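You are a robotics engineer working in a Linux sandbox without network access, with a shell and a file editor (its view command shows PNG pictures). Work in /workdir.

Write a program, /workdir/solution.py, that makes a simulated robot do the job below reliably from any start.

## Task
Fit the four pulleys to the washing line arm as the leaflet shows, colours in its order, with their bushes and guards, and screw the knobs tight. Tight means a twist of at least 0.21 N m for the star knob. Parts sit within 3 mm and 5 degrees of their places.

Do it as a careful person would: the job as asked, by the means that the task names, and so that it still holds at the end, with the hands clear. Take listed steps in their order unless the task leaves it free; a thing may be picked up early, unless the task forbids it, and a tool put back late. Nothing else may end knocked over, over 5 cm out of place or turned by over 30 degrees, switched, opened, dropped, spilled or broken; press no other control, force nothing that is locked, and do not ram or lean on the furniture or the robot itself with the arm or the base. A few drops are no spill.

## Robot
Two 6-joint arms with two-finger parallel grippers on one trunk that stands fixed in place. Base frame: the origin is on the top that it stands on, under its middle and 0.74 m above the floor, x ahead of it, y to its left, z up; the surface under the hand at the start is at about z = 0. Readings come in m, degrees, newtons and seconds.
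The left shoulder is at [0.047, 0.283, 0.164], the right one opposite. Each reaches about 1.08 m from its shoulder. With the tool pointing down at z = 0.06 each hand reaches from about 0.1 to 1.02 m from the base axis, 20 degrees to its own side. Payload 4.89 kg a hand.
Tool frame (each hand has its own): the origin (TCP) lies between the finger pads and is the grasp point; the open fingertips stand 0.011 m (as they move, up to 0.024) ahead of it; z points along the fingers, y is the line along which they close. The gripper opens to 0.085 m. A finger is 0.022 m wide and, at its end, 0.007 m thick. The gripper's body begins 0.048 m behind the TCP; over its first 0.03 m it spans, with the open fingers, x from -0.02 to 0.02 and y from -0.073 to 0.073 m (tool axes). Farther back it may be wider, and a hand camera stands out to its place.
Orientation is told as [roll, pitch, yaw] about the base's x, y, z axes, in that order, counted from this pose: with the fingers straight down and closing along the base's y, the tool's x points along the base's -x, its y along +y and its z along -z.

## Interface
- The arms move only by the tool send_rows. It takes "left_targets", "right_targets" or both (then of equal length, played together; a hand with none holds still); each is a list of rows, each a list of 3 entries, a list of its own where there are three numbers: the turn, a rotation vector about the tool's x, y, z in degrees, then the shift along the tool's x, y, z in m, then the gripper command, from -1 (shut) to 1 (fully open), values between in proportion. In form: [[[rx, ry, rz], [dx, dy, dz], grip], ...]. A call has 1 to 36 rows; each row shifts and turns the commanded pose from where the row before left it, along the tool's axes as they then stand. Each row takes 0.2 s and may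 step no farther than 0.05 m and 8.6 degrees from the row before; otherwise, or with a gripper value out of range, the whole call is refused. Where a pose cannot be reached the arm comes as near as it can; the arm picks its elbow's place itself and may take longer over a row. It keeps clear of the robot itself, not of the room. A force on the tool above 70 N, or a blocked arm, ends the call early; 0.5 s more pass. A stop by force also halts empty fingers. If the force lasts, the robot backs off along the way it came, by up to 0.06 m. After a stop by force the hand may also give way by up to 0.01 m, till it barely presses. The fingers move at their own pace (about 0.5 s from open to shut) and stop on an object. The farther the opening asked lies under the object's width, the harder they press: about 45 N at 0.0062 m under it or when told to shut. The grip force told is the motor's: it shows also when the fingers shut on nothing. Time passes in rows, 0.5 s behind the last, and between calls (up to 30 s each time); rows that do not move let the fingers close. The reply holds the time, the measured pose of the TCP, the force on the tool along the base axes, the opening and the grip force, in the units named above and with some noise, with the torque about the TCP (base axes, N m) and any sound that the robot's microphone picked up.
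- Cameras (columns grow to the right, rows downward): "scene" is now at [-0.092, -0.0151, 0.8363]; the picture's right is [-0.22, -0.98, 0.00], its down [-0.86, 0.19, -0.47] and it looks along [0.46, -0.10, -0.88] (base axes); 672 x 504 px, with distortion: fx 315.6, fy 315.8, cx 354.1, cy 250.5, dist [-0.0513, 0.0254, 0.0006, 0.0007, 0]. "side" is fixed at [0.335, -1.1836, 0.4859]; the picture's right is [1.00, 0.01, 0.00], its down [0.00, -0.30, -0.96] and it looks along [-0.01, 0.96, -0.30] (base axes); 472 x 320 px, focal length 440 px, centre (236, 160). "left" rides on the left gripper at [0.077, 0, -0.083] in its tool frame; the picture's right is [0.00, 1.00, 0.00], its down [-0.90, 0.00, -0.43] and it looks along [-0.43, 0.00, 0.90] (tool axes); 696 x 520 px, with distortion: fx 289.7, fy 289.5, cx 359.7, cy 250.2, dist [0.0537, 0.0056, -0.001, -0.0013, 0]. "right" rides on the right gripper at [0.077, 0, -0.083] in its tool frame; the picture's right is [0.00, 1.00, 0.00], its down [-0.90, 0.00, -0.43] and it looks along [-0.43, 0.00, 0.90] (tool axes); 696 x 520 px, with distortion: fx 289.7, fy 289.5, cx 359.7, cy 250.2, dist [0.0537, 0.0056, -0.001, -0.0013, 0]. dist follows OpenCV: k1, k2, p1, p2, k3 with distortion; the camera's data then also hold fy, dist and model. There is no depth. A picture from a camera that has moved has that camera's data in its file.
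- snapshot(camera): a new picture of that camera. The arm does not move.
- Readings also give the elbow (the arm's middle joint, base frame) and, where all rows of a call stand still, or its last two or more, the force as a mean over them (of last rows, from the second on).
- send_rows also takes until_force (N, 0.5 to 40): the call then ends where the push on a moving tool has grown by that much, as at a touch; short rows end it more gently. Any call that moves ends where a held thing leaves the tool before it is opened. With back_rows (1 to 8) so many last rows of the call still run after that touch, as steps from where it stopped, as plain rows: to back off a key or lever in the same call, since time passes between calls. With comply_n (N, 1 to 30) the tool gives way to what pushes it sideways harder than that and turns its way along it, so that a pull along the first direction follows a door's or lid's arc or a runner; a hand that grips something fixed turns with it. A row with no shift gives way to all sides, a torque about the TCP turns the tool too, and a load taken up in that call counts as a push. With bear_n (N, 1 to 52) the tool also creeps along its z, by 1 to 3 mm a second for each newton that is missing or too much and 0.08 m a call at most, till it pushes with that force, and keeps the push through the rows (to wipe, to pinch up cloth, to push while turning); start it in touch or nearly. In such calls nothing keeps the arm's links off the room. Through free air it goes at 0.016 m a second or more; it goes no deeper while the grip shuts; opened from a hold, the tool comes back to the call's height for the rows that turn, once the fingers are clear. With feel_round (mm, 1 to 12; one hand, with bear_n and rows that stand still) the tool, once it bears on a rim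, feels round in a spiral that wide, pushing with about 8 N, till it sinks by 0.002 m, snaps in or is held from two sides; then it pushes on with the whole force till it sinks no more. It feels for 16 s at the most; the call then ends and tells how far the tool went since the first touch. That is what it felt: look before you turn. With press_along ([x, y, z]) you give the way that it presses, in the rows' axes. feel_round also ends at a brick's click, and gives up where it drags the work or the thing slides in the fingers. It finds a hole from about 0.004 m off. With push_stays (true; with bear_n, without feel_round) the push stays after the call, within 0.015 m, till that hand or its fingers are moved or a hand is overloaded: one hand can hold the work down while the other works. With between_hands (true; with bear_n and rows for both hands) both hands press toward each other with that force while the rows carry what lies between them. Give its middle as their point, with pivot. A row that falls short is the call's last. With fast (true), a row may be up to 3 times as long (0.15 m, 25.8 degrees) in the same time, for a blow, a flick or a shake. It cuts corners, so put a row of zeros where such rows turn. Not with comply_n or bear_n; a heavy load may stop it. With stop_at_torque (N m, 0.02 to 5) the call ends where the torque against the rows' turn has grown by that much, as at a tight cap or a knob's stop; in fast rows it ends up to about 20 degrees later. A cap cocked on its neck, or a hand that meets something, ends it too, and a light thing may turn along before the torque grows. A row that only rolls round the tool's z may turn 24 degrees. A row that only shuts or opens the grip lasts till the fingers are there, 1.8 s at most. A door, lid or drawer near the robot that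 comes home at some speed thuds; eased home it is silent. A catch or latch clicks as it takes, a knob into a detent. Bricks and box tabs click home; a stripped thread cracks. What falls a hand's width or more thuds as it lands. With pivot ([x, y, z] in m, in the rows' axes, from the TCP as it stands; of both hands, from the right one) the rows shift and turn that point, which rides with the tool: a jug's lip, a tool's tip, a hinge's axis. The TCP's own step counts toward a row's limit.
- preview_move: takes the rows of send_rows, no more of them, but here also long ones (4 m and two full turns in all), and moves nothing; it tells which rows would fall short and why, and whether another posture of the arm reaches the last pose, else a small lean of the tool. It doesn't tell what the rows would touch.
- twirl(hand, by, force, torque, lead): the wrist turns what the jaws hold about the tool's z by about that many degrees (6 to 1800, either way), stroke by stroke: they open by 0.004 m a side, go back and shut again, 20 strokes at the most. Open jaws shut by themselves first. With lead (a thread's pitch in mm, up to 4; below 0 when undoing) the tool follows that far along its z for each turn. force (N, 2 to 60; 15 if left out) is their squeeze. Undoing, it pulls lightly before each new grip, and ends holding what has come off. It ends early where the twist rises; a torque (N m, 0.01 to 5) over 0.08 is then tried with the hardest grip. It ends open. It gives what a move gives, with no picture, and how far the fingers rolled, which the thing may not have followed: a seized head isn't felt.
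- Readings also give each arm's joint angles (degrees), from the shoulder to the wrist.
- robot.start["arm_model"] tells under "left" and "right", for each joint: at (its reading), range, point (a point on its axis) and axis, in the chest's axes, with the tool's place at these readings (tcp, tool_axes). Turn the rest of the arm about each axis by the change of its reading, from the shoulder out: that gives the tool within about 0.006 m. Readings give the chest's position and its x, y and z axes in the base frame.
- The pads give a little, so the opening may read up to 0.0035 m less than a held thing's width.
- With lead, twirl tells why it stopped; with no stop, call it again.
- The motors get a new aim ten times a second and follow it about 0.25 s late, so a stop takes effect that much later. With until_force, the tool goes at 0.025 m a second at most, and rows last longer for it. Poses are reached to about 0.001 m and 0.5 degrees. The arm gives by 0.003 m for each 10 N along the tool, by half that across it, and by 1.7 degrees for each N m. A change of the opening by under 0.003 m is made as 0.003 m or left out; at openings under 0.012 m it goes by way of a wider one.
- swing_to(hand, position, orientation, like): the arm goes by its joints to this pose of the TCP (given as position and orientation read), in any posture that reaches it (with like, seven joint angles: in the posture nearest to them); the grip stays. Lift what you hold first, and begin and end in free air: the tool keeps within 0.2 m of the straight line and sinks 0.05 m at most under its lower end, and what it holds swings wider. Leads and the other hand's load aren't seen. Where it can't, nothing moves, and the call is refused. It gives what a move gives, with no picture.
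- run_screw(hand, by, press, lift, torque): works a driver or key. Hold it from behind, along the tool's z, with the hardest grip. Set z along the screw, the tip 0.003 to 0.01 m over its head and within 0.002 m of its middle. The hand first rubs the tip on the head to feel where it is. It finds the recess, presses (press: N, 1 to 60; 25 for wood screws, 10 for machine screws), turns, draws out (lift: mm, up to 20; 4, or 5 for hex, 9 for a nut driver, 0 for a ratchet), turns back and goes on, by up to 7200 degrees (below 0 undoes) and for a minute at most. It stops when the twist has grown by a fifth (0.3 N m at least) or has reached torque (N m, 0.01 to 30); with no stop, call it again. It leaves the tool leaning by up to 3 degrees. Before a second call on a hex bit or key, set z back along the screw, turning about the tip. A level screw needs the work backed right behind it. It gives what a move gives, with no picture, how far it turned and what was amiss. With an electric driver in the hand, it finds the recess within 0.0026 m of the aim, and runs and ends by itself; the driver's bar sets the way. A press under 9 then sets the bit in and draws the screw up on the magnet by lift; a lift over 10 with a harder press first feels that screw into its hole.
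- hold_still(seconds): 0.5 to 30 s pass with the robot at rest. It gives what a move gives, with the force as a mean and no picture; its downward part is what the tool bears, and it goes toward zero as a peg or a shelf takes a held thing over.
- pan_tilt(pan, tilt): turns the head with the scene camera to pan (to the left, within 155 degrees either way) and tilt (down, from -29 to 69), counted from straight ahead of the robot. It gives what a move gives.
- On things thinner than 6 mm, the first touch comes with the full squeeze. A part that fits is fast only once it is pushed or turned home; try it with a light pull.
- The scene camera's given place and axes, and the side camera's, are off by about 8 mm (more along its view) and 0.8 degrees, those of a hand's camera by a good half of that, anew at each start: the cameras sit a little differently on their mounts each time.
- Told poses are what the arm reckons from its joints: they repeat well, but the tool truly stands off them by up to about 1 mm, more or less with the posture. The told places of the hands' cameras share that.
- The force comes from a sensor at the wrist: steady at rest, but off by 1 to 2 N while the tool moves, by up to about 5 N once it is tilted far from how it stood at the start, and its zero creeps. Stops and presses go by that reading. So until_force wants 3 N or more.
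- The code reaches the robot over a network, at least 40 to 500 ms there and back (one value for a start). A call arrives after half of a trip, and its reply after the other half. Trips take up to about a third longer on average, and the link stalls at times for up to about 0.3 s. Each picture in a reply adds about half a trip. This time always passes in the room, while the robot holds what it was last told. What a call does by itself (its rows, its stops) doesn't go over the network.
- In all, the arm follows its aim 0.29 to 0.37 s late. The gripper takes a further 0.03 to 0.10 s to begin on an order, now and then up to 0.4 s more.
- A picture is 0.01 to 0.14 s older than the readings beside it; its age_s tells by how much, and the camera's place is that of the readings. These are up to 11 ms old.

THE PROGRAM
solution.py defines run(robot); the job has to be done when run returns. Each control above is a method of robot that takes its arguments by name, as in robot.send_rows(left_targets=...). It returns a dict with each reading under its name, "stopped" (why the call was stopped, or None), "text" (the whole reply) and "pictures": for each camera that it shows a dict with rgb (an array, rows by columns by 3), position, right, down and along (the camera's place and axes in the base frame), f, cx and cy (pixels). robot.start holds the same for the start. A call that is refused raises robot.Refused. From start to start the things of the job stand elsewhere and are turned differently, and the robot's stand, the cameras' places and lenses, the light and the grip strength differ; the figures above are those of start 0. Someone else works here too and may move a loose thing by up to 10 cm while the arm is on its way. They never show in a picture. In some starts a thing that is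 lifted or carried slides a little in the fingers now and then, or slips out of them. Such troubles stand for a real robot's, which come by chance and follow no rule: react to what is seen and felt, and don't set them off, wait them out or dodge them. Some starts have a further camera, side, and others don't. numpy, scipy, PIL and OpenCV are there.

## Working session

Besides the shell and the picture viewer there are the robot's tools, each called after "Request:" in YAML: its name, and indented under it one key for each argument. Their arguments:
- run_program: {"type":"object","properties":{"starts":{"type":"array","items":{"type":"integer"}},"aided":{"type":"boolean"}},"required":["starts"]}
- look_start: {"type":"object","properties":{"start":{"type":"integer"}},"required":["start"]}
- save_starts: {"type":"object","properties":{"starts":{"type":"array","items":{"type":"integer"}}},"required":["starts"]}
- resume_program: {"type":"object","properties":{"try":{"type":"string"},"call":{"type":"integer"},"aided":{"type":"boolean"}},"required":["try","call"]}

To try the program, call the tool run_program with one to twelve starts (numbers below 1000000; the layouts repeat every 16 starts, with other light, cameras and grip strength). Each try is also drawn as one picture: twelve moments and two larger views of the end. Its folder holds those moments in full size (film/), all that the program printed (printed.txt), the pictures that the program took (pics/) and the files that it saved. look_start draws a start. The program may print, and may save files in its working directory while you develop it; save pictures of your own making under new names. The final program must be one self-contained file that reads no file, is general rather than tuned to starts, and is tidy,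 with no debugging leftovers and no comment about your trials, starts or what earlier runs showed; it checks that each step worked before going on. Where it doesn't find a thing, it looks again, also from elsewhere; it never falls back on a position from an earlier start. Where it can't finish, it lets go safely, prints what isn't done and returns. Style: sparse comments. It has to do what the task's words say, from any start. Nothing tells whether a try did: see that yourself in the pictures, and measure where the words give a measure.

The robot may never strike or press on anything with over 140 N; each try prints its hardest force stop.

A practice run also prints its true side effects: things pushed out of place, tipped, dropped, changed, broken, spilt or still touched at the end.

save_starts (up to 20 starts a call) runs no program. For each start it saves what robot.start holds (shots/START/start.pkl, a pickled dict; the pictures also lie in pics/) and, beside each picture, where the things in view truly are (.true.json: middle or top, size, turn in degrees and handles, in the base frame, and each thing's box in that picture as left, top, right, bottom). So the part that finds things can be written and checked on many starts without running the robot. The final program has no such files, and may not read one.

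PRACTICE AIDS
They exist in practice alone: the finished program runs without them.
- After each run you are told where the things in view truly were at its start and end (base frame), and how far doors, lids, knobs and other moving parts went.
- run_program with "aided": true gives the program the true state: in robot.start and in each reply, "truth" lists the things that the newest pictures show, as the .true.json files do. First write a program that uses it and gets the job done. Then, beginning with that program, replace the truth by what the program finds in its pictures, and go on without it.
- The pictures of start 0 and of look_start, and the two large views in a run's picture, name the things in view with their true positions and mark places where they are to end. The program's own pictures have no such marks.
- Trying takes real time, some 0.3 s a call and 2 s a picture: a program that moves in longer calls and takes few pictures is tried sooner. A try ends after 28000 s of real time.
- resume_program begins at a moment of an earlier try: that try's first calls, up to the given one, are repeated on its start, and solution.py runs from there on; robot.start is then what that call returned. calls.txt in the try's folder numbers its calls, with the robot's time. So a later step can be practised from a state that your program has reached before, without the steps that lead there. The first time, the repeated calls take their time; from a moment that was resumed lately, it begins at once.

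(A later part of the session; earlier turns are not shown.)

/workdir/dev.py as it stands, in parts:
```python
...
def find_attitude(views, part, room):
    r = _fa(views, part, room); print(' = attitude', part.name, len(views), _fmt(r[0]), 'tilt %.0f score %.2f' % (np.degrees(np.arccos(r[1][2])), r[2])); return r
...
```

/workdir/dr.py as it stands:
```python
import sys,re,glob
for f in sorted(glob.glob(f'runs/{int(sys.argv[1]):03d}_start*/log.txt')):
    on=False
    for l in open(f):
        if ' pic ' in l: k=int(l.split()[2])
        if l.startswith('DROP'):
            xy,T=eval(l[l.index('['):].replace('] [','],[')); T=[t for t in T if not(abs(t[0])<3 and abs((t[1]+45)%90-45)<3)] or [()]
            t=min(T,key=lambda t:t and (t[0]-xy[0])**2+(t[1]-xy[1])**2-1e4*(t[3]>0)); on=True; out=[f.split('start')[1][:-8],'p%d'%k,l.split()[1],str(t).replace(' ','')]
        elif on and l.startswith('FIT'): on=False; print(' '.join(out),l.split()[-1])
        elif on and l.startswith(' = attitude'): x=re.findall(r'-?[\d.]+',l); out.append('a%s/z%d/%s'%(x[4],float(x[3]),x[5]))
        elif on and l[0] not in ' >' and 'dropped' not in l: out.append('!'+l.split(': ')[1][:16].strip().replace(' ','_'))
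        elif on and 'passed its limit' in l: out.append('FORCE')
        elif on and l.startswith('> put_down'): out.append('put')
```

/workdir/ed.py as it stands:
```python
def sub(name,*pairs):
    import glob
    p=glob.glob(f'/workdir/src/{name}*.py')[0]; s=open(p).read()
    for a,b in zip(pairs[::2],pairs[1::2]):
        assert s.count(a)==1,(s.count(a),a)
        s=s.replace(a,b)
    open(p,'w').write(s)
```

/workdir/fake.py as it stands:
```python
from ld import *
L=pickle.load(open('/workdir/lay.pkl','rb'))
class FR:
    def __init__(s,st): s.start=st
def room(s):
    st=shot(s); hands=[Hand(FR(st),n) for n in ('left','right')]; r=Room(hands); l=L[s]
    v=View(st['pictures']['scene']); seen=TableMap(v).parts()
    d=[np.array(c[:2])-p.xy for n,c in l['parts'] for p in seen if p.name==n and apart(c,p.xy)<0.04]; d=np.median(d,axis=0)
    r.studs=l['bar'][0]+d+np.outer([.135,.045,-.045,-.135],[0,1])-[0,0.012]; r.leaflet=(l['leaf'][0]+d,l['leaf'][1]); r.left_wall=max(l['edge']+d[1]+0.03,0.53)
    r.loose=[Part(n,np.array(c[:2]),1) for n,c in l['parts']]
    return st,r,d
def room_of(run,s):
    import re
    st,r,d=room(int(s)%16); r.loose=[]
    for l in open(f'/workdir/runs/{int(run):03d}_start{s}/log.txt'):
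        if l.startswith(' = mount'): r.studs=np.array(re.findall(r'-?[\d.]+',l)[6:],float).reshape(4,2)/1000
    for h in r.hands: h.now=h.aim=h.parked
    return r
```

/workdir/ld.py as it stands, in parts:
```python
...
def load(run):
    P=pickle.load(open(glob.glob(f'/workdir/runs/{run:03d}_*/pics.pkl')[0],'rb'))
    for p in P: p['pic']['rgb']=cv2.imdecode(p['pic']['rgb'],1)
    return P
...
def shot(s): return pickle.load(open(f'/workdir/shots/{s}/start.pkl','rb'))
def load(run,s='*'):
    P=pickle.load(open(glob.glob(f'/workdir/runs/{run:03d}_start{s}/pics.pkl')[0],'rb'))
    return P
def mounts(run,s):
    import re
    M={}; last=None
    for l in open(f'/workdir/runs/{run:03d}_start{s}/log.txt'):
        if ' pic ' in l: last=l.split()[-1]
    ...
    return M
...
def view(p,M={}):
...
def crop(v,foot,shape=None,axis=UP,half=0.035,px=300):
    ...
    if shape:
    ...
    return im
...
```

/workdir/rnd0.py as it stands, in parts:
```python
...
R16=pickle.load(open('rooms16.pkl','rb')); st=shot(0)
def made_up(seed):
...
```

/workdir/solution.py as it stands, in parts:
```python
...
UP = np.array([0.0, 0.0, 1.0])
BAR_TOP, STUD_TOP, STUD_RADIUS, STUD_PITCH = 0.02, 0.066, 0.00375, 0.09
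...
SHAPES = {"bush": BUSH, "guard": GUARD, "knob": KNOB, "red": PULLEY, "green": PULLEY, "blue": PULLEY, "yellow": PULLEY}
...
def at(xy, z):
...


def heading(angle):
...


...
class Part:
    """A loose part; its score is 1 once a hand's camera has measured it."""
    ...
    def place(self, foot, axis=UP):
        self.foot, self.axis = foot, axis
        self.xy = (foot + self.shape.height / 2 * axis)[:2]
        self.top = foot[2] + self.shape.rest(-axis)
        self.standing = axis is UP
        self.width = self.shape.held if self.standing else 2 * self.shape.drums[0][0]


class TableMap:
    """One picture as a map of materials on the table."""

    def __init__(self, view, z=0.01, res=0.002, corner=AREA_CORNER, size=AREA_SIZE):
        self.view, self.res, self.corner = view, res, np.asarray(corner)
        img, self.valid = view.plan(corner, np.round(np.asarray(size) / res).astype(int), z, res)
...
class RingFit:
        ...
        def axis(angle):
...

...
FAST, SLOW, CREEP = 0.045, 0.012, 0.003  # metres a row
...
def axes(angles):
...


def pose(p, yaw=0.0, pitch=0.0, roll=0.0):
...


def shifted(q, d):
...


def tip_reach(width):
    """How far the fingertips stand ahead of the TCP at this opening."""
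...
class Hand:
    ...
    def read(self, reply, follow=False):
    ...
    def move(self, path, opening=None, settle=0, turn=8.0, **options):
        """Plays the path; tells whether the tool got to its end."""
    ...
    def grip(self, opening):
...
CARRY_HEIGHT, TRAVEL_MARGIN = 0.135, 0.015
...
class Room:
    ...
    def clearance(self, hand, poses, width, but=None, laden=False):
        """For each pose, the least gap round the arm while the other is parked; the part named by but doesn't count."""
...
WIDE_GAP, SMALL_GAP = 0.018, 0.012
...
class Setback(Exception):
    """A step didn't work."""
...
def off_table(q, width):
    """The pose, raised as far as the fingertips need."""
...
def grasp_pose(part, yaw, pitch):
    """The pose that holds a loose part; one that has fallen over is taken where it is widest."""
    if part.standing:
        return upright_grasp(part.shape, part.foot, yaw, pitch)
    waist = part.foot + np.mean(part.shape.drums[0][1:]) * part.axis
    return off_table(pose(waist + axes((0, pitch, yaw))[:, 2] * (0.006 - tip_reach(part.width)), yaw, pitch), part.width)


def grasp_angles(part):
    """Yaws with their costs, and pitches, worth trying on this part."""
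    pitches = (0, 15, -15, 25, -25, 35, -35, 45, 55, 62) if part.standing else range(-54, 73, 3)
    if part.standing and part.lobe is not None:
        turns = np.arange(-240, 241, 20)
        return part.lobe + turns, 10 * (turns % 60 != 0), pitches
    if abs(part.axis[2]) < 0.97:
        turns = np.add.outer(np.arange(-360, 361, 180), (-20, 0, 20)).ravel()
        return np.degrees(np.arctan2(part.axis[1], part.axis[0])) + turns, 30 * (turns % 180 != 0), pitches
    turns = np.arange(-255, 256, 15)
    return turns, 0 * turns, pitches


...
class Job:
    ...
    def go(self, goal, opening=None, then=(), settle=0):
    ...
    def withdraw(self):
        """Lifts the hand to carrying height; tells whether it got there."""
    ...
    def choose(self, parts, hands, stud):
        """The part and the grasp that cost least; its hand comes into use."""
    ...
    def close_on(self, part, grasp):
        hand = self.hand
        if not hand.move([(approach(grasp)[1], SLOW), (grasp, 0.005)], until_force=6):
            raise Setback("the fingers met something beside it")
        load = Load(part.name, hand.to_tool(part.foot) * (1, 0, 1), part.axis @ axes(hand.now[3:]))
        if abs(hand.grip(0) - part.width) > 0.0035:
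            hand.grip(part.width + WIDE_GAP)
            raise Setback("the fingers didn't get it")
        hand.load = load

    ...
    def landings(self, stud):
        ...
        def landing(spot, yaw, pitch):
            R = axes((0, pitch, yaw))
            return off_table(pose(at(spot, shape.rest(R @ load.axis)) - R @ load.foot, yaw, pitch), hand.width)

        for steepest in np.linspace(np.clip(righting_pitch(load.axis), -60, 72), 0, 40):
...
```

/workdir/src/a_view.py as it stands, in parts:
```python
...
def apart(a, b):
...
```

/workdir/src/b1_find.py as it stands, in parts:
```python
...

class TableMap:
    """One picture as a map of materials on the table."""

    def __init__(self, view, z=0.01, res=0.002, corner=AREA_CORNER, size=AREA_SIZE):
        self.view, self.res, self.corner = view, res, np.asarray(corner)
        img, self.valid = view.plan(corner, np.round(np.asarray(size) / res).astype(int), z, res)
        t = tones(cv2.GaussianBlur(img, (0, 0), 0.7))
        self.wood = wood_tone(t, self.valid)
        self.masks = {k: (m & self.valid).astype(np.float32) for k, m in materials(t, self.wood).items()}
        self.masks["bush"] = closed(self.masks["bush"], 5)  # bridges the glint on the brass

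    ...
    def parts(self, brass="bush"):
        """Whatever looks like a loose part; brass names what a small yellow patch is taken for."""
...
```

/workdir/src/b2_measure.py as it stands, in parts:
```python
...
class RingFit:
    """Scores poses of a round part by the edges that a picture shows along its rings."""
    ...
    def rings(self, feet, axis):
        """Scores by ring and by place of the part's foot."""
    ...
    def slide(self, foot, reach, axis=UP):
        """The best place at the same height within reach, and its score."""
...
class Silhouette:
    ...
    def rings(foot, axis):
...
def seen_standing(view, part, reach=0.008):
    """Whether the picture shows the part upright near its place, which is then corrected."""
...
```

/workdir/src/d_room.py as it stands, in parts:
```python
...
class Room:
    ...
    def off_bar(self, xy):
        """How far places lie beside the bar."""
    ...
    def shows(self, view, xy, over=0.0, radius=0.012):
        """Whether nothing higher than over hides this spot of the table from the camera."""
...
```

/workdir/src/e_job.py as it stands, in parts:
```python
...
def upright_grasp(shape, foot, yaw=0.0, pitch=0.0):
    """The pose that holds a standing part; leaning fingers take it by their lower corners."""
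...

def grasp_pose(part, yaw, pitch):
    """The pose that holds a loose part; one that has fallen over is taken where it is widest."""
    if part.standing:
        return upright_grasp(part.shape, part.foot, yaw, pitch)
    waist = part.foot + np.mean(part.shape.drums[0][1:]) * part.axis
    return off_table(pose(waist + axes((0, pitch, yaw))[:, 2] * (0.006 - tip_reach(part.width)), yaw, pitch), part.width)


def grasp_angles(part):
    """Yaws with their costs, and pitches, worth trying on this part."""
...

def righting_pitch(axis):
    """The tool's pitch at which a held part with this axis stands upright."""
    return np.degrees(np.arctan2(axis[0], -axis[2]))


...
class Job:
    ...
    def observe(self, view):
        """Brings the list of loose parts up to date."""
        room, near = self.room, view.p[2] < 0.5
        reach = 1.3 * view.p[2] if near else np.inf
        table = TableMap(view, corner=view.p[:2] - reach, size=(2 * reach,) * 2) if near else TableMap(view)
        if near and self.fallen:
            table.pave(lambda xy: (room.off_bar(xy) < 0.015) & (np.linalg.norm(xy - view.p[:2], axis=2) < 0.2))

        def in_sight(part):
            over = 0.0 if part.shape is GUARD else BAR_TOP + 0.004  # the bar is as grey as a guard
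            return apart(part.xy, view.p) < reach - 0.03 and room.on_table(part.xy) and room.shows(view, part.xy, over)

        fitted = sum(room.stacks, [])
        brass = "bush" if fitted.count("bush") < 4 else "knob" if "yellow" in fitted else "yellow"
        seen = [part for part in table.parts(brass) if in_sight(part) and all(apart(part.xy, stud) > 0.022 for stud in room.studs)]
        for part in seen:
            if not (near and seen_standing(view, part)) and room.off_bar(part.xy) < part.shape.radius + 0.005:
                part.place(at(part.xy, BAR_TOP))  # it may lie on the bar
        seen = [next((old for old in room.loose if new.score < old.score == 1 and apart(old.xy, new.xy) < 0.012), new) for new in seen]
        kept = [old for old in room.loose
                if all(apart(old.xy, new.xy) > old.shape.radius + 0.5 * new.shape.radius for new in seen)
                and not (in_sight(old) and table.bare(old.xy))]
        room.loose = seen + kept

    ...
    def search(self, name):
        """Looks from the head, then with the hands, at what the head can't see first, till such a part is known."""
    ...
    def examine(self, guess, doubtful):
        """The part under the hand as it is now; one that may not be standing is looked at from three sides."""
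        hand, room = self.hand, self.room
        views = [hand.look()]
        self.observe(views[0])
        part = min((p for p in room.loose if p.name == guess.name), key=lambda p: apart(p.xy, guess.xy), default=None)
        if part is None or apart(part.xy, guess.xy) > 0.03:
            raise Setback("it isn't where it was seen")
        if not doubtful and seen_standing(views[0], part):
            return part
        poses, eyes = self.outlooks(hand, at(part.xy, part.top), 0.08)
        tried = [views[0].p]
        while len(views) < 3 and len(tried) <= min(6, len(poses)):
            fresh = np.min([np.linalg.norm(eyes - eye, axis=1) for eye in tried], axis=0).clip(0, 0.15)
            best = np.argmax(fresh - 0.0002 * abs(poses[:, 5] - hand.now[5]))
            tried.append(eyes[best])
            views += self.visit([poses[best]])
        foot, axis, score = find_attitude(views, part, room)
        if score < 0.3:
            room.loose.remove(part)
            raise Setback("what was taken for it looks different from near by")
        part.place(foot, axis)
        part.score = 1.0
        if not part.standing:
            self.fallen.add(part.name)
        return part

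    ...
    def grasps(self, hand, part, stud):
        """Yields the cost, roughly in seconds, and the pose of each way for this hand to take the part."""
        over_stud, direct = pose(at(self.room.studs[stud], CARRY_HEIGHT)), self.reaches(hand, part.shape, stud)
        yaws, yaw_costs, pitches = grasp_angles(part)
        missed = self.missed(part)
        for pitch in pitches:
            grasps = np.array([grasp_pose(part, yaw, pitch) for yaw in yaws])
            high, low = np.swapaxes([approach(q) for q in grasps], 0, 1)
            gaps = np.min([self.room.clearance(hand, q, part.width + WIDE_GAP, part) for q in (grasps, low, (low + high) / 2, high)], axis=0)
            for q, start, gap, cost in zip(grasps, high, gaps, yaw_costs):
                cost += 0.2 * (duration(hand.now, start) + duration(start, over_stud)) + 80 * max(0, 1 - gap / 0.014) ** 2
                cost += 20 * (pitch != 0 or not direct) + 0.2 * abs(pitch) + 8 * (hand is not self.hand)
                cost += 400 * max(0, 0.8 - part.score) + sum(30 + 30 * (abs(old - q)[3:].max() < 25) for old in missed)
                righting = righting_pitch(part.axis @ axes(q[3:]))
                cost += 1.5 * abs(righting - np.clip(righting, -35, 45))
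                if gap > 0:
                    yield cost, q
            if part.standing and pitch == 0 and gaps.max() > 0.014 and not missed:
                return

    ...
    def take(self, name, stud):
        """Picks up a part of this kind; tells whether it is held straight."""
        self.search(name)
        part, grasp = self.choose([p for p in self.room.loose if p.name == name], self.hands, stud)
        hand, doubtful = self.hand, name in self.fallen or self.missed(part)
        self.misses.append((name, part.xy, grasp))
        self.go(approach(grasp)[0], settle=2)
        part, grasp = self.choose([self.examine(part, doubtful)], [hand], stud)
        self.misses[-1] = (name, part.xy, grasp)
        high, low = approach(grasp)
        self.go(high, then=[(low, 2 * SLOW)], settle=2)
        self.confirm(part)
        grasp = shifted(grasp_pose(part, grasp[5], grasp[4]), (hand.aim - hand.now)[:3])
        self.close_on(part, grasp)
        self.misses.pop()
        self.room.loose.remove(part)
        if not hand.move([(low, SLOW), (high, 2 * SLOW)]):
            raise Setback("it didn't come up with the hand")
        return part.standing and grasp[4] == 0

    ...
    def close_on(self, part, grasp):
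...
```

```bash
cd /workdir && python3 - <<'E'
from ed import sub
sub('b1','''        self.width = self.shape.held if self.standing else 2 * self.shape.drums[0][0]
''','''        self.width = self.shape.held if self.standing else 2 * self.shape.drums[0][0]

    def waist(self, across):
        """The middle of its widest piece, moved to halfway between fingers that close along this line."""
        lean, level = across @ self.axis, np.mean(self.shape.drums[0][1:])
        ends = [h * lean + side * r * np.sqrt(max(0, 1 - lean ** 2)) for r, *hs in self.shape.drums for h in hs for side in (-1, 1)]
        return self.foot + level * self.axis + ((min(ends) + max(ends)) / 2 - level * lean) * across
''')
sub('e_','''    waist = part.foot + np.mean(part.shape.drums[0][1:]) * part.axis
    return off_table(pose(waist + axes((0, pitch, yaw))[:, 2] * (0.006 - tip_reach(part.width)), yaw, pitch), part.width)
''','''    R = axes((0, pitch, yaw))
    return off_table(pose(part.waist(R[:, 1]) + R[:, 2] * (0.006 - tip_reach(part.width)), yaw, pitch), part.width)
''','''        turns = np.add.outer(np.arange(-360, 361, 180), (-20, 0, 20)).ravel()
        return np.degrees(np.arctan2(part.axis[1], part.axis[0])) + turns, 30 * (turns % 180 != 0), pitches
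''','''        turns = np.add.outer(np.arange(-360, 361, 180), (0, -20, 20, 70, 90, 110)).ravel()
        return np.degrees(np.arctan2(part.axis[1], part.axis[0])) + turns, np.tile((0, 30, 30, 430, 400, 430), 5), pitches
''','''        if abs(hand.grip(0) - part.width) > 0.0035:
''','''        least = part.width - 0.0035 if abs(load.axis[1]) < 0.4 else 0.005  # it may be taken by its faces
        if not least < hand.grip(0) < part.width + 0.0035:
''')
E
cat > exp7.py <<'E'


TRIES = 8
_check, _fit, _state = Job.check_load, Job.fit, {}
def _dropping(self):
    hand = self.hand
    if _state.pop('drop', False):
        rnd = _state['rnd']; name = hand.load.name; shape = SHAPES[name]; k = rnd.integers(3)
        x = rnd.choice([-1, 1]) * (rnd.uniform(0, 0.01) if rnd.random() < 0.45 else 0.015 + rnd.uniform(0.1, 0.6) * shape.radius)
        xy = self.room.studs[k:k + 2].mean(0) + (x, rnd.uniform(-0.005, 0.005))
        self.go(pose(at(xy, CARRY_HEIGHT), -90 * hand.side), settle=2)
        hand.move([(shifted(hand.aim, -0.03 * UP), SLOW), (shifted(hand.aim, -0.1 * UP), 0.004)], until_force=4)
        hand.grip(hand.width + 0.02); hand.move([], settle=4); self.withdraw(); hand.grip(0)
        T = [t for c in (hand.name, 'scene') for t in self.robot.snapshot(camera=c)['truth'] if name in t['name']]
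        print('DROP', name, np.round((xy - self.room.studs[0]) * 1000).tolist(), sorted({(*np.round((np.array(t['centre']) - at(self.room.studs[0], 0)) * 1000).astype(int).tolist(), t['tilt']) for t in T}))
        raise Setback('dropped')
    _check(self)
def _fitting(self, name, stud):
    _state.setdefault('rnd', np.random.default_rng(int(self.robot.start['pictures']['scene']['f'] * 1000)))
    if (name, stud) in _state: return False
    _state[name, stud] = 1
    _state['drop'] = stud == 3 or (stud == 2 and len(self.room.stacks[3]) < len(self.room.stacks[2]))
    r = _fit(self, name, stud); print('FIT', name, stud, r); return r
Job.check_load, Job.fit = _dropping, _fitting
E
cat src/*.py exp7.py dev.py > solution.py && python3 -c "import solution" && cat > t.py <<'E'
from rnd0 import *
j=made_up(0); r=j.room; r.studs,r.leaflet,r.left_wall,_=R16[0]
for name,off,tilt,lv in (('knob',(-3,-227,34),50,(4,4,4,3)),('bush',(14,-131,31),0,(1,1,1,0)),('guard',(-36,-101,30),66,(3,3,2,0)),('bush',(30,-61,10),107,(1,1,1,0))):
    r.stacks=[['bush',c,'guard','knob'][:n] for c,n in zip(('green','red','blue','yellow'),lv)]
    out=[]
    for az in (None,0,45,90):
        p=Part(name,r.studs[0]+np.array(off[:2])/1000,1); r.loose=[p]
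        if az is None: p.place(at(p.xy,BAR_TOP))
        else:
            ax=UP if tilt==0 else np.sin(np.radians(tilt))*heading(np.radians(az))+np.cos(np.radians(tilt))*UP
            p.place(at(p.xy,off[2]/1000)-p.shape.height/2*ax,ax)
        for h in r.hands: h.now=h.aim=h.parked
        t=time.time()
        try: _,q=j.choose([p],j.hands,3); out.append('%s y%.0f p%.0f g%.0f %.0fs'%(az,q[5],q[4],1000*r.clearance(j.hand,q,p.width+WIDE_GAP,p)[0],time.time()-t))
        except Setback: out.append(f'{az} NONE')
    print(name,out)
E
python3 t.py
```

```text
knob ['None y-90 p0 g7 0s', '0 y-90 p0 g9 2s', '45 NONE', '90 y-90 p0 g10 2s']
bush ['None y-45 p0 g6 0s', '0 y-45 p0 g6 0s', '45 y-45 p0 g6 0s', '90 y-45 p0 g6 0s']
guard ['None y15 p0 g2 1s', '0 y-180 p0 g8 2s', '45 y-155 p0 g6 2s', '90 y0 p-33 g7 2s']
bush ['None y0 p0 g7 0s', '0 NONE', '45 NONE', '90 y0 p57 g4 2s']
```

```bash
cd /workdir && python3 - <<'E'
from ed import sub
import re
s=open('src/b1_find.py').read(); a=s.index('\n    def waist'); b=s.index('\n\nclass TableMap'); open('src/b1_find.py','w').write(s[:a]+s[b:])
s=open('src/e_job.py').read(); a=s.index('def grasp_pose'); b=s.index('def righting_pitch')
s=s[:a]+'''def grasp_pose(part, yaw, pitch, point=None):
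    """The pose that holds a loose part; one that has fallen over is taken at this point, or else where it is widest."""
    if part.standing:
        return upright_grasp(part.shape, part.foot, yaw, pitch)
    if point is None:
        point = part.foot + np.mean(part.shape.drums[0][1:]) * part.axis
    return off_table(pose(point + axes((0, pitch, yaw))[:, 2] * (0.006 - tip_reach(part.width)), yaw, pitch), part.width)


def grasp_sets(part):
    """Yields poses worth trying on this part, and their costs, pitch by pitch."""
    all_round = np.arange(-255, 256, 15)
    yaws, costs = all_round, 0 * all_round
    if part.standing and part.lobe is not None:
        turns = np.arange(-240, 241, 20)
        yaws, costs = part.lobe + turns, 10 * (turns % 60 != 0)
    elif abs(part.axis[2]) < 0.97:
        turns = np.add.outer(np.arange(-360, 361, 180), (-20, 0, 20)).ravel()
        yaws, costs = np.degrees(np.arctan2(part.axis[1], part.axis[0])) + turns, 30 * (turns % 180 != 0)
    for pitch in (0, 15, -15, 25, -25, 35, -35, 45, 55, 62) if part.standing else range(-54, 73, 3):
        yield [grasp_pose(part, yaw, pitch) for yaw in yaws], costs
    middle = part.foot + part.shape.height / 2 * part.axis
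    for aside in () if part.standing else (-0.005, 0.005):  # any hold will do to get it out of a corner
        yield [grasp_pose(part, yaw, 0, middle + aside * heading(np.radians(yaw))) for yaw in all_round], 400 + 0 * all_round


'''+s[b:]
open('src/e_job.py','w').write(s)
sub('e_','''        yaws, yaw_costs, pitches = grasp_angles(part)
        missed = self.missed(part)
        for pitch in pitches:
            grasps = np.array([grasp_pose(part, yaw, pitch) for yaw in yaws])
''','''        missed = self.missed(part)
        for grasps, costs in grasp_sets(part):
            pitch = grasps[0][4]
''','''zip(grasps, high, gaps, yaw_costs)''','''zip(grasps, high, gaps, costs)''',
'''        grasp = shifted(grasp_pose(part, grasp[5], grasp[4]), (hand.aim - hand.now)[:3])
        self.close_on(part, grasp)
''','''        if part.standing:
            grasp = grasp_pose(part, grasp[5], grasp[4])
        self.close_on(part, shifted(grasp, (hand.aim - hand.now)[:3]))
''','''        least = part.width - 0.0035 if abs(load.axis[1]) < 0.4 else 0.005  # it may be taken by its faces
''','''        least = part.width - 0.0035 if part.standing else 0.005
''')
E
sed -i 's/(30,-61,10),107/(28,-61,10),107/' t.py; python3 t.py; diff bak/v6/b1_find.py src/b1_find.py; cat src/*.py exp7.py dev.py > solution.py && python3 -c "import solution"
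```

```text
knob ['None y-90 p0 g7 0s', '0 y-90 p0 g6 1s', '45 y-90 p0 g6 1s', '90 y-90 p0 g10 1s']
bush ['None y-45 p0 g6 0s', '0 y-45 p0 g6 0s', '45 y-45 p0 g6 0s', '90 y-45 p0 g6 0s']
guard ['None y15 p0 g2 0s', '0 y-180 p0 g8 1s', '45 y-155 p0 g6 1s', '90 y15 p0 g9 1s']
bush ['None y15 p0 g6 0s', '0 y-180 p0 g4 1s', '45 y-180 p0 g4 1s', '90 y-180 p0 g4 1s']
79a80,83
>     def pave(self, region):
>         """Lets what is grey within a region (a test on places) count as table top."""
>         self.masks["wood"] += self.masks["guard"] * region(self.corner + self.res * np.dstack(np.indices(self.valid.shape)))
> 
```

```bash
cd /workdir && cat src/*.py exp7.py dev.py | cmp - solution.py && ls runs | tail -1
```

```text
017_start109
```

Request:
run_program:
  starts: [91,92,94,96,98,99]
  aided: true

```text
start 91: the program ran to its end; ended at 1710 s after 1098 calls; force stops 0; side effects: none; picture: runs/018_start91/film.png
truly, at the start (base frame, m): brass bush middle [0.423, -0.164, 0.011], turned 133.0 degrees; green pulley middle [0.106, 0.136, 0.009], turned -81.0 degrees; line guard middle [0.45, -0.236, 0.008], turned 98.0 degrees; brass bush middle [0.352, 0.265, 0.011], turned 27.0 degrees; red pulley middle [0.24, 0.193, 0.009], turned -130.0 degrees; line guard middle [0.136, -0.275, 0.008], turned 135.0 degrees; brass bush middle [0.222, -0.097, 0.011], turned 90.0 degrees; blue pulley middle [0.445, 0.019, 0.009], turned 10.0 degrees; line guard middle [0.248, -0.622, 0.008], turned -93.0 degrees; brass bush middle [0.128, 0.066, 0.011], turned 100.0 degrees; yellow pulley middle [0.203, -0.025, 0.009], turned 0.0 degrees; line guard middle [0.368, -0.521, 0.008], turned 180.0 degrees; star knob middle [0.203, -0.176, 0.01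], turned 151.0 degrees; star knob middle [0.466, -0.063, 0.01], turned 138.0 degrees; star knob middle [0.376, -0.236, 0.01], turned -132.0 degrees; star knob middle [0.503, -0.322, 0.01], turned 151.0 degrees
truly, at the end (base frame, m): brass bush middle [0.305, 0.0, 0.031], turned 163.0 degrees; green pulley middle [0.305, -0.001, 0.031], turned 114.0 degrees; line guard middle [0.305, 0.0, 0.045], turned 81.0 degrees; brass bush middle [0.305, -0.18, 0.031], turned 58.0 degrees; line guard middle [0.136, -0.275, 0.008], turned 135.0 degrees; brass bush middle [0.305, -0.09, 0.031], turned 62.0 degrees; blue pulley middle [0.253, -0.119, 0.026], turned 92.0 degrees; line guard middle [0.248, -0.622, 0.008], turned -93.0 degrees; brass bush middle [0.296, -0.225, 0.033], turned -156.0 degrees; yellow pulley middle [0.203, -0.025, 0.009], turned 0.0 degrees; line guard middle [0.305, -0.09, 0.045], turned 149.0 degrees; star knob middle [0.305, -0.09, 0.062], turned 168.0 degrees; star knob middle [0.305, 0.0, 0.062], turned 165.0 degrees; star knob middle [0.376, -0.236, 0.01], turned -132.0 degrees; star knob middle [0.503, -0.322, 0.01], turned 151.0 degrees
end 1710s
z [31, 31, 45, 31, 31, 8, 31, 26, 8, 33, 9, 45, 62, 62, 10, 10] tilts [90]
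e
FIT guard 1 True
FIT knob 0 True
FIT knob 1 True
Not done: pulley on stud 3, guard on stud 3, tight knob on s
real 1502 cpu 150

start 92: the program ran to its end; ended at 1254 s after 542 calls; force stops 0; side effects: none; picture: runs/018_start92/film.png
truly, at the start (base frame, m): brass bush middle [0.385, 0.133, 0.011], turned -73.0 degrees; green pulley middle [0.339, 0.502, 0.009], turned 171.0 degrees; line guard middle [0.359, -0.233, 0.008], turned -124.0 degrees; brass bush middle [0.443, 0.419, 0.011], turned -13.0 degrees; red pulley middle [0.204, 0.304, 0.009], turned -2.0 degrees; line guard middle [0.098, -0.276, 0.008], turned 66.0 degrees; brass bush middle [0.487, 0.108, 0.011], turned 37.0 degrees; blue pulley middle [0.432, 0.302, 0.009], turned -90.0 degrees; line guard middle [0.107, -0.104, 0.008], turned -123.0 degrees; brass bush middle [0.434, 0.126, 0.011], turned -178.0 degrees; yellow pulley middle [0.32, 0.398, 0.009], turned 82.0 degrees; line guard middle [0.157, 0.042, 0.008], turned -104.0 degrees; star knob middle [0.464, -0.17, 0.01], turned -53.0 degrees; star knob middle [0.26, -0.272, 0.01], turned 7.0 degrees; star knob middle [0.203, 0.141, 0.01], turned 6.0 degrees; star knob middle [0.254, -0.035, 0.01], turned -154.0 degrees
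truly, at the end (base frame, m): brass bush middle [0.305, 0.2, 0.031], turned -44.0 degrees; green pulley middle [0.305, 0.2, 0.031], turned -175.0 degrees; line guard middle [0.345, 0.065, 0.019], turned -10.0 degrees; brass bush middle [0.344, 0.182, 0.01], turned -69.0 degrees; red pulley middle [0.305, 0.11, 0.031], turned -140.0 degrees; line guard middle [0.305, 0.02, 0.045], turned 109.0 degrees; brass bush middle [0.305, 0.02, 0.031], turned 38.0 degrees; blue pulley middle [0.305, 0.019, 0.031], turned 25.0 degrees; line guard middle [0.305, 0.11, 0.045], turned -153.0 degrees; brass bush middle [0.305, 0.11, 0.031], turned 168.0 degrees; yellow pulley middle [0.32, 0.398, 0.009], turned 82.0 degrees; line guard middle [0.305, 0.2, 0.045], turned -91.0 degrees; star knob middle [0.305, 0.11, 0.062], turned -15.0 degrees; star knob middle [0.305, 0.02, 0.062], turned -69.0 degrees; star knob middle [0.305, 0.2, 0.062], turned -67.0 degrees; star knob middle [0.318, 0.153, 0.034], turned 82.0 degrees
end 1253s
z [31, 31, 19, 10, 31, 45, 31, 31, 45, 31, 9, 45, 62, 62, 62, 34] tilts [24, 107, 180, 29]
0, 62, 0),
knob for stud 3: dropped
FIT knob 2 True
Not done: bush on stud 4, pulley on stud 4, guard on stud 4,
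real 1205 cpu 68

start 94: the program ran to its end; ended at 1507 s after 713 calls; force stops 0; side effects: none; picture: runs/018_start94/film.png
truly, at the start (base frame, m): brass bush middle [0.431, 0.097, 0.011], turned 138.0 degrees; green pulley middle [0.164, 0.026, 0.009], turned -19.0 degrees; line guard middle [0.391, -0.215, 0.008], turned 82.0 degrees; brass bush middle [0.402, -0.073, 0.011], turned -2.0 degrees; red pulley middle [0.376, 0.287, 0.009], turned -65.0 degrees; line guard middle [0.174, -0.237, 0.008], turned 14.0 degrees; brass bush middle [0.44, 0.242, 0.011], turned -90.0 degrees; blue pulley middle [0.323, 0.451, 0.009], turned -35.0 degrees; line guard middle [0.405, -0.004, 0.008], turned -120.0 degrees; brass bush middle [0.496, 0.014, 0.011], turned 25.0 degrees; yellow pulley middle [0.088, 0.157, 0.009], turned -166.0 degrees; line guard middle [0.178, -0.338, 0.008], turned -48.0 degrees; star knob middle [0.499, -0.041, 0.01], turned 60.0 degrees; star knob middle [0.243, -0.061, 0.01], turned -61.0 degrees; star knob middle [0.235, 0.095, 0.01], turned 158.0 degrees; star knob middle [0.365, -0.384, 0.01], turned 64.0 degrees
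truly, at the end (base frame, m): brass bush middle [0.305, 0.1, 0.031], turned 110.0 degrees; green pulley middle [0.305, 0.1, 0.031], turned 54.0 degrees; line guard middle [0.305, 0.01, 0.045], turned 81.0 degrees; brass bush middle [0.305, 0.01, 0.031], turned -34.0 degrees; red pulley middle [0.305, 0.01, 0.031], turned -65.0 degrees; line guard middle [0.305, -0.08, 0.045], turned -177.0 degrees; brass bush middle [0.305, -0.17, 0.031], turned 14.0 degrees; blue pulley middle [0.305, -0.079, 0.031], turned 21.0 degrees; line guard middle [0.305, 0.101, 0.045], turned -136.0 degrees; brass bush middle [0.305, -0.08, 0.031], turned 85.0 degrees; yellow pulley middle [0.305, -0.169, 0.032], turned 139.0 degrees; line guard middle [0.346, 0.058, 0.019], turned 151.0 degrees; star knob middle [0.305, 0.01, 0.062], turned 78.0 degrees; star knob middle [0.305, 0.1, 0.062], turned 111.0 degrees; star knob middle [0.311, -0.126, 0.031], turned -151.0 degrees; star knob middle [0.305, -0.08, 0.062], turned 174.0 degrees
end 1506s
z [31, 31, 45, 31, 31, 45, 31, 31, 45, 31, 32, 19, 62, 62, 31, 62] tilts [23]
 0), (-1, 1, 62, 0), (
knob for stud 3: dropped
FIT knob 2 True
Not done: guard on stud 4, tight knob on stud 4
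real 1459 cpu 120

start 96: the program ran to its end; ended at 1830 s after 945 calls; force stops 0; side effects: none; picture: runs/018_start96/film.png
truly, at the start (base frame, m): brass bush middle [0.431, 0.262, 0.011], turned -167.0 degrees; green pulley middle [0.268, 0.24, 0.009], turned 111.0 degrees; line guard middle [0.302, -0.312, 0.008], turned -36.0 degrees; brass bush middle [0.44, -0.004, 0.011], turned -180.0 degrees; red pulley middle [0.346, 0.384, 0.009], turned -63.0 degrees; line guard middle [0.113, -0.151, 0.008], turned -170.0 degrees; brass bush middle [0.529, 0.002, 0.011], turned 157.0 degrees; blue pulley middle [0.581, 0.186, 0.009], turned -157.0 degrees; line guard middle [0.416, -0.292, 0.008], turned -105.0 degrees; brass bush middle [0.421, 0.046, 0.011], turned 30.0 degrees; yellow pulley middle [0.16, 0.033, 0.009], turned 97.0 degrees; line guard middle [0.173, -0.333, 0.008], turned -98.0 degrees; star knob middle [0.394, -0.207, 0.01], turned -78.0 degrees; star knob middle [0.235, 0.061, 0.01], turned 119.0 degrees; star knob middle [0.435, -0.102, 0.01], turned 147.0 degrees; star knob middle [0.218, -0.058, 0.01], turned 99.0 degrees
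truly, at the end (base frame, m): brass bush middle [0.305, -0.17, 0.031], turned -119.0 degrees; green pulley middle [0.306, 0.1, 0.031], turned -174.0 degrees; line guard middle [0.305, -0.08, 0.045], turned -35.0 degrees; brass bush middle [0.305, 0.01, 0.031], turned 166.0 degrees; red pulley middle [0.305, 0.01, 0.031], turned -48.0 degrees; line guard middle [0.305, 0.1, 0.045], turned -170.0 degrees; brass bush middle [0.305, -0.08, 0.031], turned 140.0 degrees; blue pulley middle [0.305, -0.08, 0.031], turned -81.0 degrees; line guard middle [0.305, 0.01, 0.045], turned -90.0 degrees; brass bush middle [0.305, 0.1, 0.031], turned 14.0 degrees; yellow pulley middle [0.305, -0.17, 0.031], turned -7.0 degrees; line guard middle [0.305, -0.17, 0.045], turned -13.0 degrees; star knob middle [0.305, -0.17, 0.062], turned 109.0 degrees; star knob middle [0.305, 0.1, 0.062], turned -66.0 degrees; star knob middle [0.305, -0.08, 0.062], turned 173.0 degrees; star knob middle [0.305, 0.01, 0.062], turned 111.0 degrees
end 1830s
z [31, 31, 45, 31, 31, 45, 31, 31, 45, 31, 31, 45, 62, 62, 62, 62] tilts []
0, -89, 62, 0),
knob for stud 4: dropped
FIT knob 3 True
All four pulleys are fitted and their knobs are tight.
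real 1713 cpu 150

start 98: the program ran to its end; ended at 1148 s after 591 calls; force stops 0; side effects: none; picture: runs/018_start98/film.png
truly, at the start (base frame, m): brass bush middle [0.308, 0.175, 0.011], turned -173.0 degrees; green pulley middle [0.084, 0.149, 0.009], turned -54.0 degrees; line guard middle [0.22, -0.263, 0.008], turned -61.0 degrees; brass bush middle [0.407, -0.062, 0.011], turned 83.0 degrees; red pulley middle [0.145, 0.025, 0.009], turned -148.0 degrees; line guard middle [0.448, -0.293, 0.008], turned 173.0 degrees; brass bush middle [0.39, 0.174, 0.011], turned 37.0 degrees; blue pulley middle [0.274, 0.487, 0.009], turned -79.0 degrees; line guard middle [0.322, -0.248, 0.008], turned -68.0 degrees; brass bush middle [0.071, -0.067, 0.011], turned 96.0 degrees; yellow pulley middle [0.423, 0.25, 0.009], turned 21.0 degrees; line guard middle [0.403, -0.413, 0.008], turned -58.0 degrees; star knob middle [0.155, -0.055, 0.01], turned -122.0 degrees; star knob middle [0.411, -0.209, 0.01], turned 64.0 degrees; star knob middle [0.107, -0.128, 0.01], turned 134.0 degrees; star knob middle [0.323, -0.172, 0.01], turned 24.0 degrees
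truly, at the end (base frame, m): brass bush middle [0.255, -0.03, 0.031], turned 143.0 degrees; green pulley middle [0.255, 0.15, 0.031], turned -65.0 degrees; line guard middle [0.255, -0.03, 0.045], turned 89.0 degrees; brass bush middle [0.255, 0.06, 0.031], turned 81.0 degrees; red pulley middle [0.255, 0.06, 0.031], turned 77.0 degrees; line guard middle [0.255, 0.06, 0.045], turned -159.0 degrees; brass bush middle [0.255, 0.15, 0.031], turned 68.0 degrees; blue pulley middle [0.256, -0.03, 0.031], turned -42.0 degrees; line guard middle [0.255, 0.15, 0.045], turned -71.0 degrees; brass bush middle [0.275, 0.104, 0.033], turned -178.0 degrees; yellow pulley middle [0.423, 0.25, 0.009], turned 21.0 degrees; line guard middle [0.217, 0.122, 0.029], turned 13.0 degrees; star knob middle [0.255, 0.06, 0.062], turned -16.0 degrees; star knob middle [0.394, -0.204, 0.016], turned 74.0 degrees; star knob middle [0.255, -0.03, 0.062], turned 172.0 degrees; star knob middle [0.255, 0.15, 0.062], turned 44.0 degrees
end 1148s
z [31, 31, 45, 31, 31, 45, 31, 31, 45, 33, 9, 29, 62, 16, 62, 62] tilts [56, 90]
62, 0), (3
knob for stud 3: dropped
FIT knob 2 True
Not done: bush on stud 4, pulley on stud 4, guard on stud 4,
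real 1158 cpu 85

start 99: the program ran to its end; ended at 2551 s after 1668 calls; force stops 0; side effects: none; picture: runs/018_start99/film.png
truly, at the start (base frame, m): brass bush middle [0.406, 0.357, 0.011], turned 123.0 degrees; green pulley middle [0.211, 0.01, 0.009], turned -70.0 degrees; line guard middle [0.188, -0.091, 0.008], turned 50.0 degrees; brass bush middle [0.23, 0.22, 0.011], turned 138.0 degrees; red pulley middle [0.379, -0.065, 0.009], turned -101.0 degrees; line guard middle [0.325, -0.439, 0.008], turned -43.0 degrees; brass bush middle [0.297, 0.273, 0.011], turned 82.0 degrees; blue pulley middle [0.386, 0.161, 0.009], turned 96.0 degrees; line guard middle [0.198, -0.209, 0.008], turned -128.0 degrees; brass bush middle [0.312, 0.321, 0.011], turned 153.0 degrees; yellow pulley middle [0.167, 0.367, 0.009], turned 162.0 degrees; line guard middle [0.551, -0.303, 0.008], turned 154.0 degrees; star knob middle [0.315, -0.27, 0.01], turned 60.0 degrees; star knob middle [0.469, -0.015, 0.01], turned -100.0 degrees; star knob middle [0.157, -0.364, 0.01], turned -88.0 degrees; star knob middle [0.404, -0.22, 0.01], turned 48.0 degrees
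truly, at the end (base frame, m): brass bush middle [0.305, -0.08, 0.031], turned 152.0 degrees; green pulley middle [0.306, 0.101, 0.031], turned -85.0 degrees; line guard middle [0.305, 0.1, 0.045], turned 35.0 degrees; brass bush middle [0.305, -0.17, 0.031], turned -136.0 degrees; red pulley middle [0.305, 0.01, 0.031], turned -117.0 degrees; line guard middle [0.303, -0.031, 0.052], turned 62.0 degrees; blue pulley middle [0.305, -0.08, 0.031], turned 139.0 degrees; line guard middle [0.305, -0.081, 0.045], turned 52.0 degrees; yellow pulley middle [0.305, -0.17, 0.032], turned 151.0 degrees; line guard middle [0.305, 0.011, 0.045], turned -177.0 degrees; star knob middle [0.269, 0.075, 0.01], turned 51.0 degrees; star knob middle [0.305, 0.01, 0.062], turned -66.0 degrees; star knob middle [0.305, -0.08, 0.062], turned 178.0 degrees; star knob middle [0.305, 0.1, 0.062], turned 52.0 degrees
end 2551s
z [31, 31, 45, 31, 31, 52, 31, 45, 32, 45, 10, 62, 62, 62] tilts [180]
nob for stud 3: it didn't come up with the hand
FIT knob 2 True
Not done: guard on stud 4, tight knob on stud 4
real 2337 cpu 223
```

```bash
cd /workdir; python3 dr.py 18 | sed 's/!none_was_found_t/!none/g; s/!it_isn.t_/!/g; s/!what_was_taken_f/!diff/g; s/!the_fingers_/!f_/g; s/!it_didn.t_/!/g' | cut -c1-330
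```

```text
91 p38 bush (-9,-225,33,0) !none !none !none !none !none !none !none False
91 p58 blue (-52,-119,26,90) a96/z28/0.22 !diff !where_i !none !where_i !where_i !none !none False
92 p30 bush (18,-39,32,7) !none !none !none !none !none !none !none False
92 p52 blue (93,-95,9,180) a0/z0/0.79 True
92 p74 guard (40,-135,19,24) a160/z19/0.68 !none a0/z0/0.88 put a0/z0/0.83 True
92 p101 knob (13,-47,34,29) a0/z0/0.83 True
94 p34 bush (47,-200,10,107) a107/z13/0.84 put a0/z0/0.93 True
94 p65 yellow (35,-132,20,29) a29/z12/0.88 put a0/z0/1.08 True
94 p96 guard (40,-41,19,23) a156/z18/0.64 !under_t a117/z29/-0.06 !diff a24/z12/0.52 !none a160/z18/0.69 !none a24/z12/0.51 !none a156/z18/0.68 !none False
94 p134 knob (5,-225,31,0) a0/z0/0.69 True
96 p30 bush (-44,-71,10,107) a108/z12/0.77 !f_met a104/z11/0.69 !f_met a104/z11/0.68 put !found_no_free_wa a0/z0/0.82 True
96 p67 yellow (-9,-43,49,0) a0/z39/0.76 True
96 p92 guard (-22,-138,50,5) !where_i a177/z49/0.40 put !where_i a180/z16/0.89 put a0/z0/0.83 True
96 p189 knob (18,-136,30,0) a0/z16/0.67 True
98 p36 bush (20,-45,33,0) !none !none !none !none !none !none False
98 p59 blue (-42,-217,20,28) a31/z13/0.74 put a0/z0/0.75 True
98 p82 guard (-38,-27,29,56) a0/z0/0.81 True
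98 p108 knob (39,-277,10,0) a0/z0/0.82 True
99 p34 bush (49,-191,10,108) a105/z12/0.64 put a107/z12/0.84 put a0/z0/0.92 True
99 p67 yellow (-46,-26,25,90) a91/z25/0.64 put a91/z25/0.66 put a0/z0/1.06 True
99 p98 guard (-2,-130,52,0) !where_i !none !where_i !where_i a75/z28/-0.21 !diff !where_i a91/z28/0.00 !diff False
99 p361 knob (-36,-24,10,0) a0/z0/0.50 !come_u put a0/z0/0.74 True
```

```bash
cd /workdir && cat > t.py <<'E'
from fake import *
FR.preview_move=lambda s,**k:{'text':'every row is in reach'}
ims=[]
for s,i0,off in (('91',39,(-9,-225)),('92',31,(18,-39)),('98',37,(20,-45))):
    P=load(18,s); M=mounts(18,s); r=room_of(18,s); rooms=pickle.load(open(f'runs/018_start{s}/rooms.pkl','rb'))
    r.studs,r.leaflet,r.left_wall,r.stacks,loose=pickle.loads([x for n,x in rooms if n<P[i0]['n']][-1])
    j=Job(FR(shot(0))); j.room=r; j.hands=r.hands; j.hand=r.hands[0]; j.fallen={'bush'}; true=r.studs[0]+np.array(off)/1000
    for i in range(i0,i0+12):
        if P[i]['cam']=='scene': continue
        v=view(P[i],M)
        if apart(v.p,true)>0.3: continue
        r.loose=[]; j.observe(v)
        t=TableMap(v,corner=true-.1,size=(.2,.2)); raw=[(p.name,round(p.score,2),np.round((p.xy-true)*1000),r.shows(v,p.xy,.024)) for p in t.parts() if apart(p.xy,true)<.04]
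        print(s,i,np.round((v.p-at(true,0))*1000),[(p.name,round(p.score,2)) for p in r.loose if apart(p.xy,true)<.04],raw)
        if i==i0: ims.append(crop(v,at(true,0.02),half=0.07,px=300))
cv2.imwrite('v/a.png',np.hstack(ims))
E
python3 t.py
```

```text
91 39 [ -3. -79. 278.] [('bush', 1.0)] []
91 40 [ -3. -79. 278.] [('bush', 1.0)] [('guard', 0.44, array([8., 2.]), np.True_)]
91 41 [ -3. -79. 278.] [('bush', 1.0)] [('guard', 0.44, array([8., 2.]), np.True_)]
91 42 [ -3. -79. 278.] [('bush', 1.0)] [('guard', 0.44, array([8., 2.]), np.True_)]
91 43 [ -3. -79. 278.] [('bush', 1.0)] [('guard', 0.44, array([8., 2.]), np.True_)]
91 44 [ -3. -79. 278.] [('bush', 1.0)] [('guard', 0.44, array([8., 2.]), np.True_)]
91 45 [ -3. -79. 278.] [('bush', 1.0)] [('guard', 0.44, array([8., 2.]), np.True_)]
91 46 [ -3. -79. 278.] [('bush', 1.0)] [('guard', 0.45, array([8., 2.]), np.True_)]
91 49 [-68. 228. 214.] [] []
91 50 [-69. 225. 188.] [] []
92 31 [  4.  75. 283.] [('bush', 1.0)] [('bush', 0.61, array([ 0., -6.]), np.True_)]
92 32 [  4.  75. 283.] [('bush', 1.0)] [('bush', 0.61, array([ 0., -6.]), np.True_)]
92 33 [  4.  75. 283.] [('bush', 1.0)] [('bush', 0.61, array([ 0., -6.]), np.True_)]
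92 34 [  4.  75. 283.] [('bush', 1.0)] [('bush', 0.61, array([ 0., -6.]), np.True_)]
92 35 [  4.  75. 283.] [('bush', 1.0)] [('bush', 0.61, array([ 0., -6.]), np.True_)]
92 36 [  4.  75. 283.] [('bush', 1.0)] [('bush', 0.61, array([ 0., -6.]), np.True_)]
92 37 [  4.  75. 283.] [('bush', 1.0)] [('bush', 0.61, array([ 0., -6.]), np.True_)]
92 38 [  4.  75. 283.] [('bush', 1.0)] [('bush', 0.61, array([ 0., -6.]), np.True_)]
92 41 [-94.  44. 218.] [('bush', 1.0)] [('guard', 0.6, array([-20., -10.]), np.True_)]
92 42 [-94.  44. 193.] [] [('green', 0.66, array([-6., 38.]), np.False_), ('guard', 0.61, array([-22., -16.]), np.True_)]
98 37 [ -1. -76. 279.] [('bush', 1.0)] [('bush', 0.62, array([0., 2.]), np.True_)]
98 38 [ -1. -76. 279.] [('bush', 1.0)] [('bush', 0.62, array([0., 2.]), np.True_)]
98 39 [ -1. -76. 279.] [('bush', 1.0)] [('bush', 0.62, array([0., 2.]), np.True_)]
98 40 [ -1. -76. 279.] [('bush', 1.0)] [('bush', 0.62, array([0., 2.]), np.True_)]
98 41 [ -1. -76. 279.] [('bush', 1.0)] [('bush', 0.62, array([0., 2.]), np.True_)]
98 42 [ -1. -76. 279.] [('bush', 1.0)] [('bush', 0.62, array([0., 2.]), np.True_)]
98 43 [ -1. -76. 279.] [('bush', 1.0)] [('bush', 0.62, array([0., 2.]), np.True_)]
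98 44 [-135.  -55.  185.] [] []
98 45 [-111.   -4.  107.] [] []
98 46 [-124.  -36.  207.] [('bush', 1.0)] [('guard', 0.62, array([-26.,   4.]), np.True_)]
98 47 [-234.   30.  127.] [] []
98 48 [-95.  45. 213.] [('bush', 1.0)] [('guard', 0.61, array([-22.,  -2.]), np.True_)]
```

View /workdir/v/a.png

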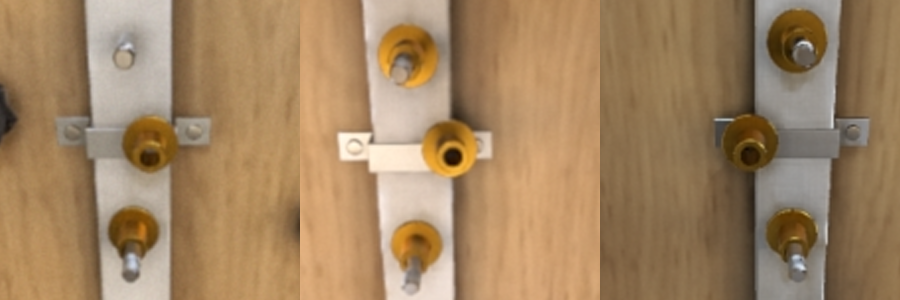

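```bash
cd /workdir && python3 - <<'E'
from ed import sub
sub('e_','''            if not (near and seen_standing(view, part)) and room.off_bar(part.xy) < part.shape.radius + 0.005:
                part.place(at(part.xy, BAR_TOP))  # it may lie on the bar
''','''            if room.off_bar(part.xy) < part.shape.radius:
                part.place(at(part.xy, BAR_TOP))  # it lies on the bar or against it
            elif near:
                seen_standing(view, part)
''','''        if not doubtful and seen_standing(views[0], part):''','''        if not doubtful and part.foot[2] == 0 and seen_standing(views[0], part):''')
E
cat > t.py <<'E'
from fake import *
import re
FR.preview_move=lambda s,**k:{'text':'every row is in reach'}
rows=[]
for s,pat in (('91','attitude blue.*tilt 96'),('94','attitude guard.*tilt 156'),('94','attitude guard.*tilt 24')):
    P=load(18,s); M=mounts(18,s); r=room_of(18,s); rooms=pickle.load(open(f'runs/018_start{s}/rooms.pkl','rb'))
    for l in open(f'runs/018_start{s}/log.txt'):
        if ' pic ' in l: k=int(l.split()[2])
        if re.search(pat,l): break
    name=l.split()[2]; x=np.array(re.findall(r'-?[\d.]+',l)[1:4],float)/1000
    r.studs,r.leaflet,r.left_wall,r.stacks,loose=pickle.loads([x for n,x in rooms if n<=P[k]['n']][-1])
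    r.loose=[Part(*a) for a in loose if apart(a[1],x)>0.035]; p=Part(name,x[:2],1); r.loose.append(p)
    V=[view(P[i],M) for i in range(k-2,k+1)]; foot,axis,sc=find_attitude(V,p,r); p.place(foot,axis)
    fits=[RingFit(v,p.shape) for v in V]; up=(foot,axis) if axis[2]>0 else (foot+0.0064*axis,-axis)
    print(s,k,np.round((foot-at(r.studs[0],0))*1000),axis,sc,[f.rings(f.slide(up[0],0.003,up[1])[0],up[1]).ravel() for f in fits],[(q.name,np.round((q.xy-p.xy)*1000),q.score) for q in r.loose if 0<apart(q.xy,p.xy)<.12])
    j=Job(FR(shot(0))); j.room=r; j.hands=r.hands; j.hand=r.hands[0]
    print(sorted([(round(c),h.name[0],round(q[5]),round(q[4])) for h in r.hands for c,q in j.grasps(h,p,3)])[:4])
    rows.append(np.hstack([crop(v,foot,p.shape,axis,half=0.06,px=260) for v in V]))
cv2.imwrite('v/a.png',np.vstack(rows))
E
python3 t.py
```

```text
91 63 [ -62. -122.   29.] [ 0.99   0.088 -0.113] 0.2188365 [array([0.299, 0.062]), array([0.49 , 0.097]), array([0.147, 0.139])] [('yellow', array([-47.,  95.]), 1.0), ('knob', array([-48., -56.]), 1.0), ('bush', array([  47., -107.]), 1.0)]
[(84, 'l', -175, -21), (84, 'l', -175, -18), (86, 'l', -175, 0), (87, 'l', -175, -15)]
94 100 [ 41. -42.  18.] [-0.402 -0.024 -0.915] 0.63502115 [array([0.873, 0.682, 0.729]), array([0.884, 0.573, 0.443]), array([0.902, 0.724, 0.598])] [('knob', array([-108.,   37.]), 1.0), ('knob', array([-32., 115.]), 0.5166066288948059)]
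[(270, 'l', 3, 54), (278, 'l', 3, 51), (279, 'l', -177, -48), (279, 'r', 3, 54)]
94 109 [ 41. -42.  19.] [-0.402 -0.024 -0.915] 0.57861537 [array([0.897, 0.78 , 0.758]), array([0.889, 0.546, 0.445]), array([0.881, 0.561, 0.622])] [('knob', array([-12.,  45.]), 0.6530172228813171), ('knob', array([-16., -43.]), 0.6027162671089172), ('knob', array([-14., 105.]), 0.5948275923728943), ('knob', array([-107.,   38.]), 1.0)]
[]
```

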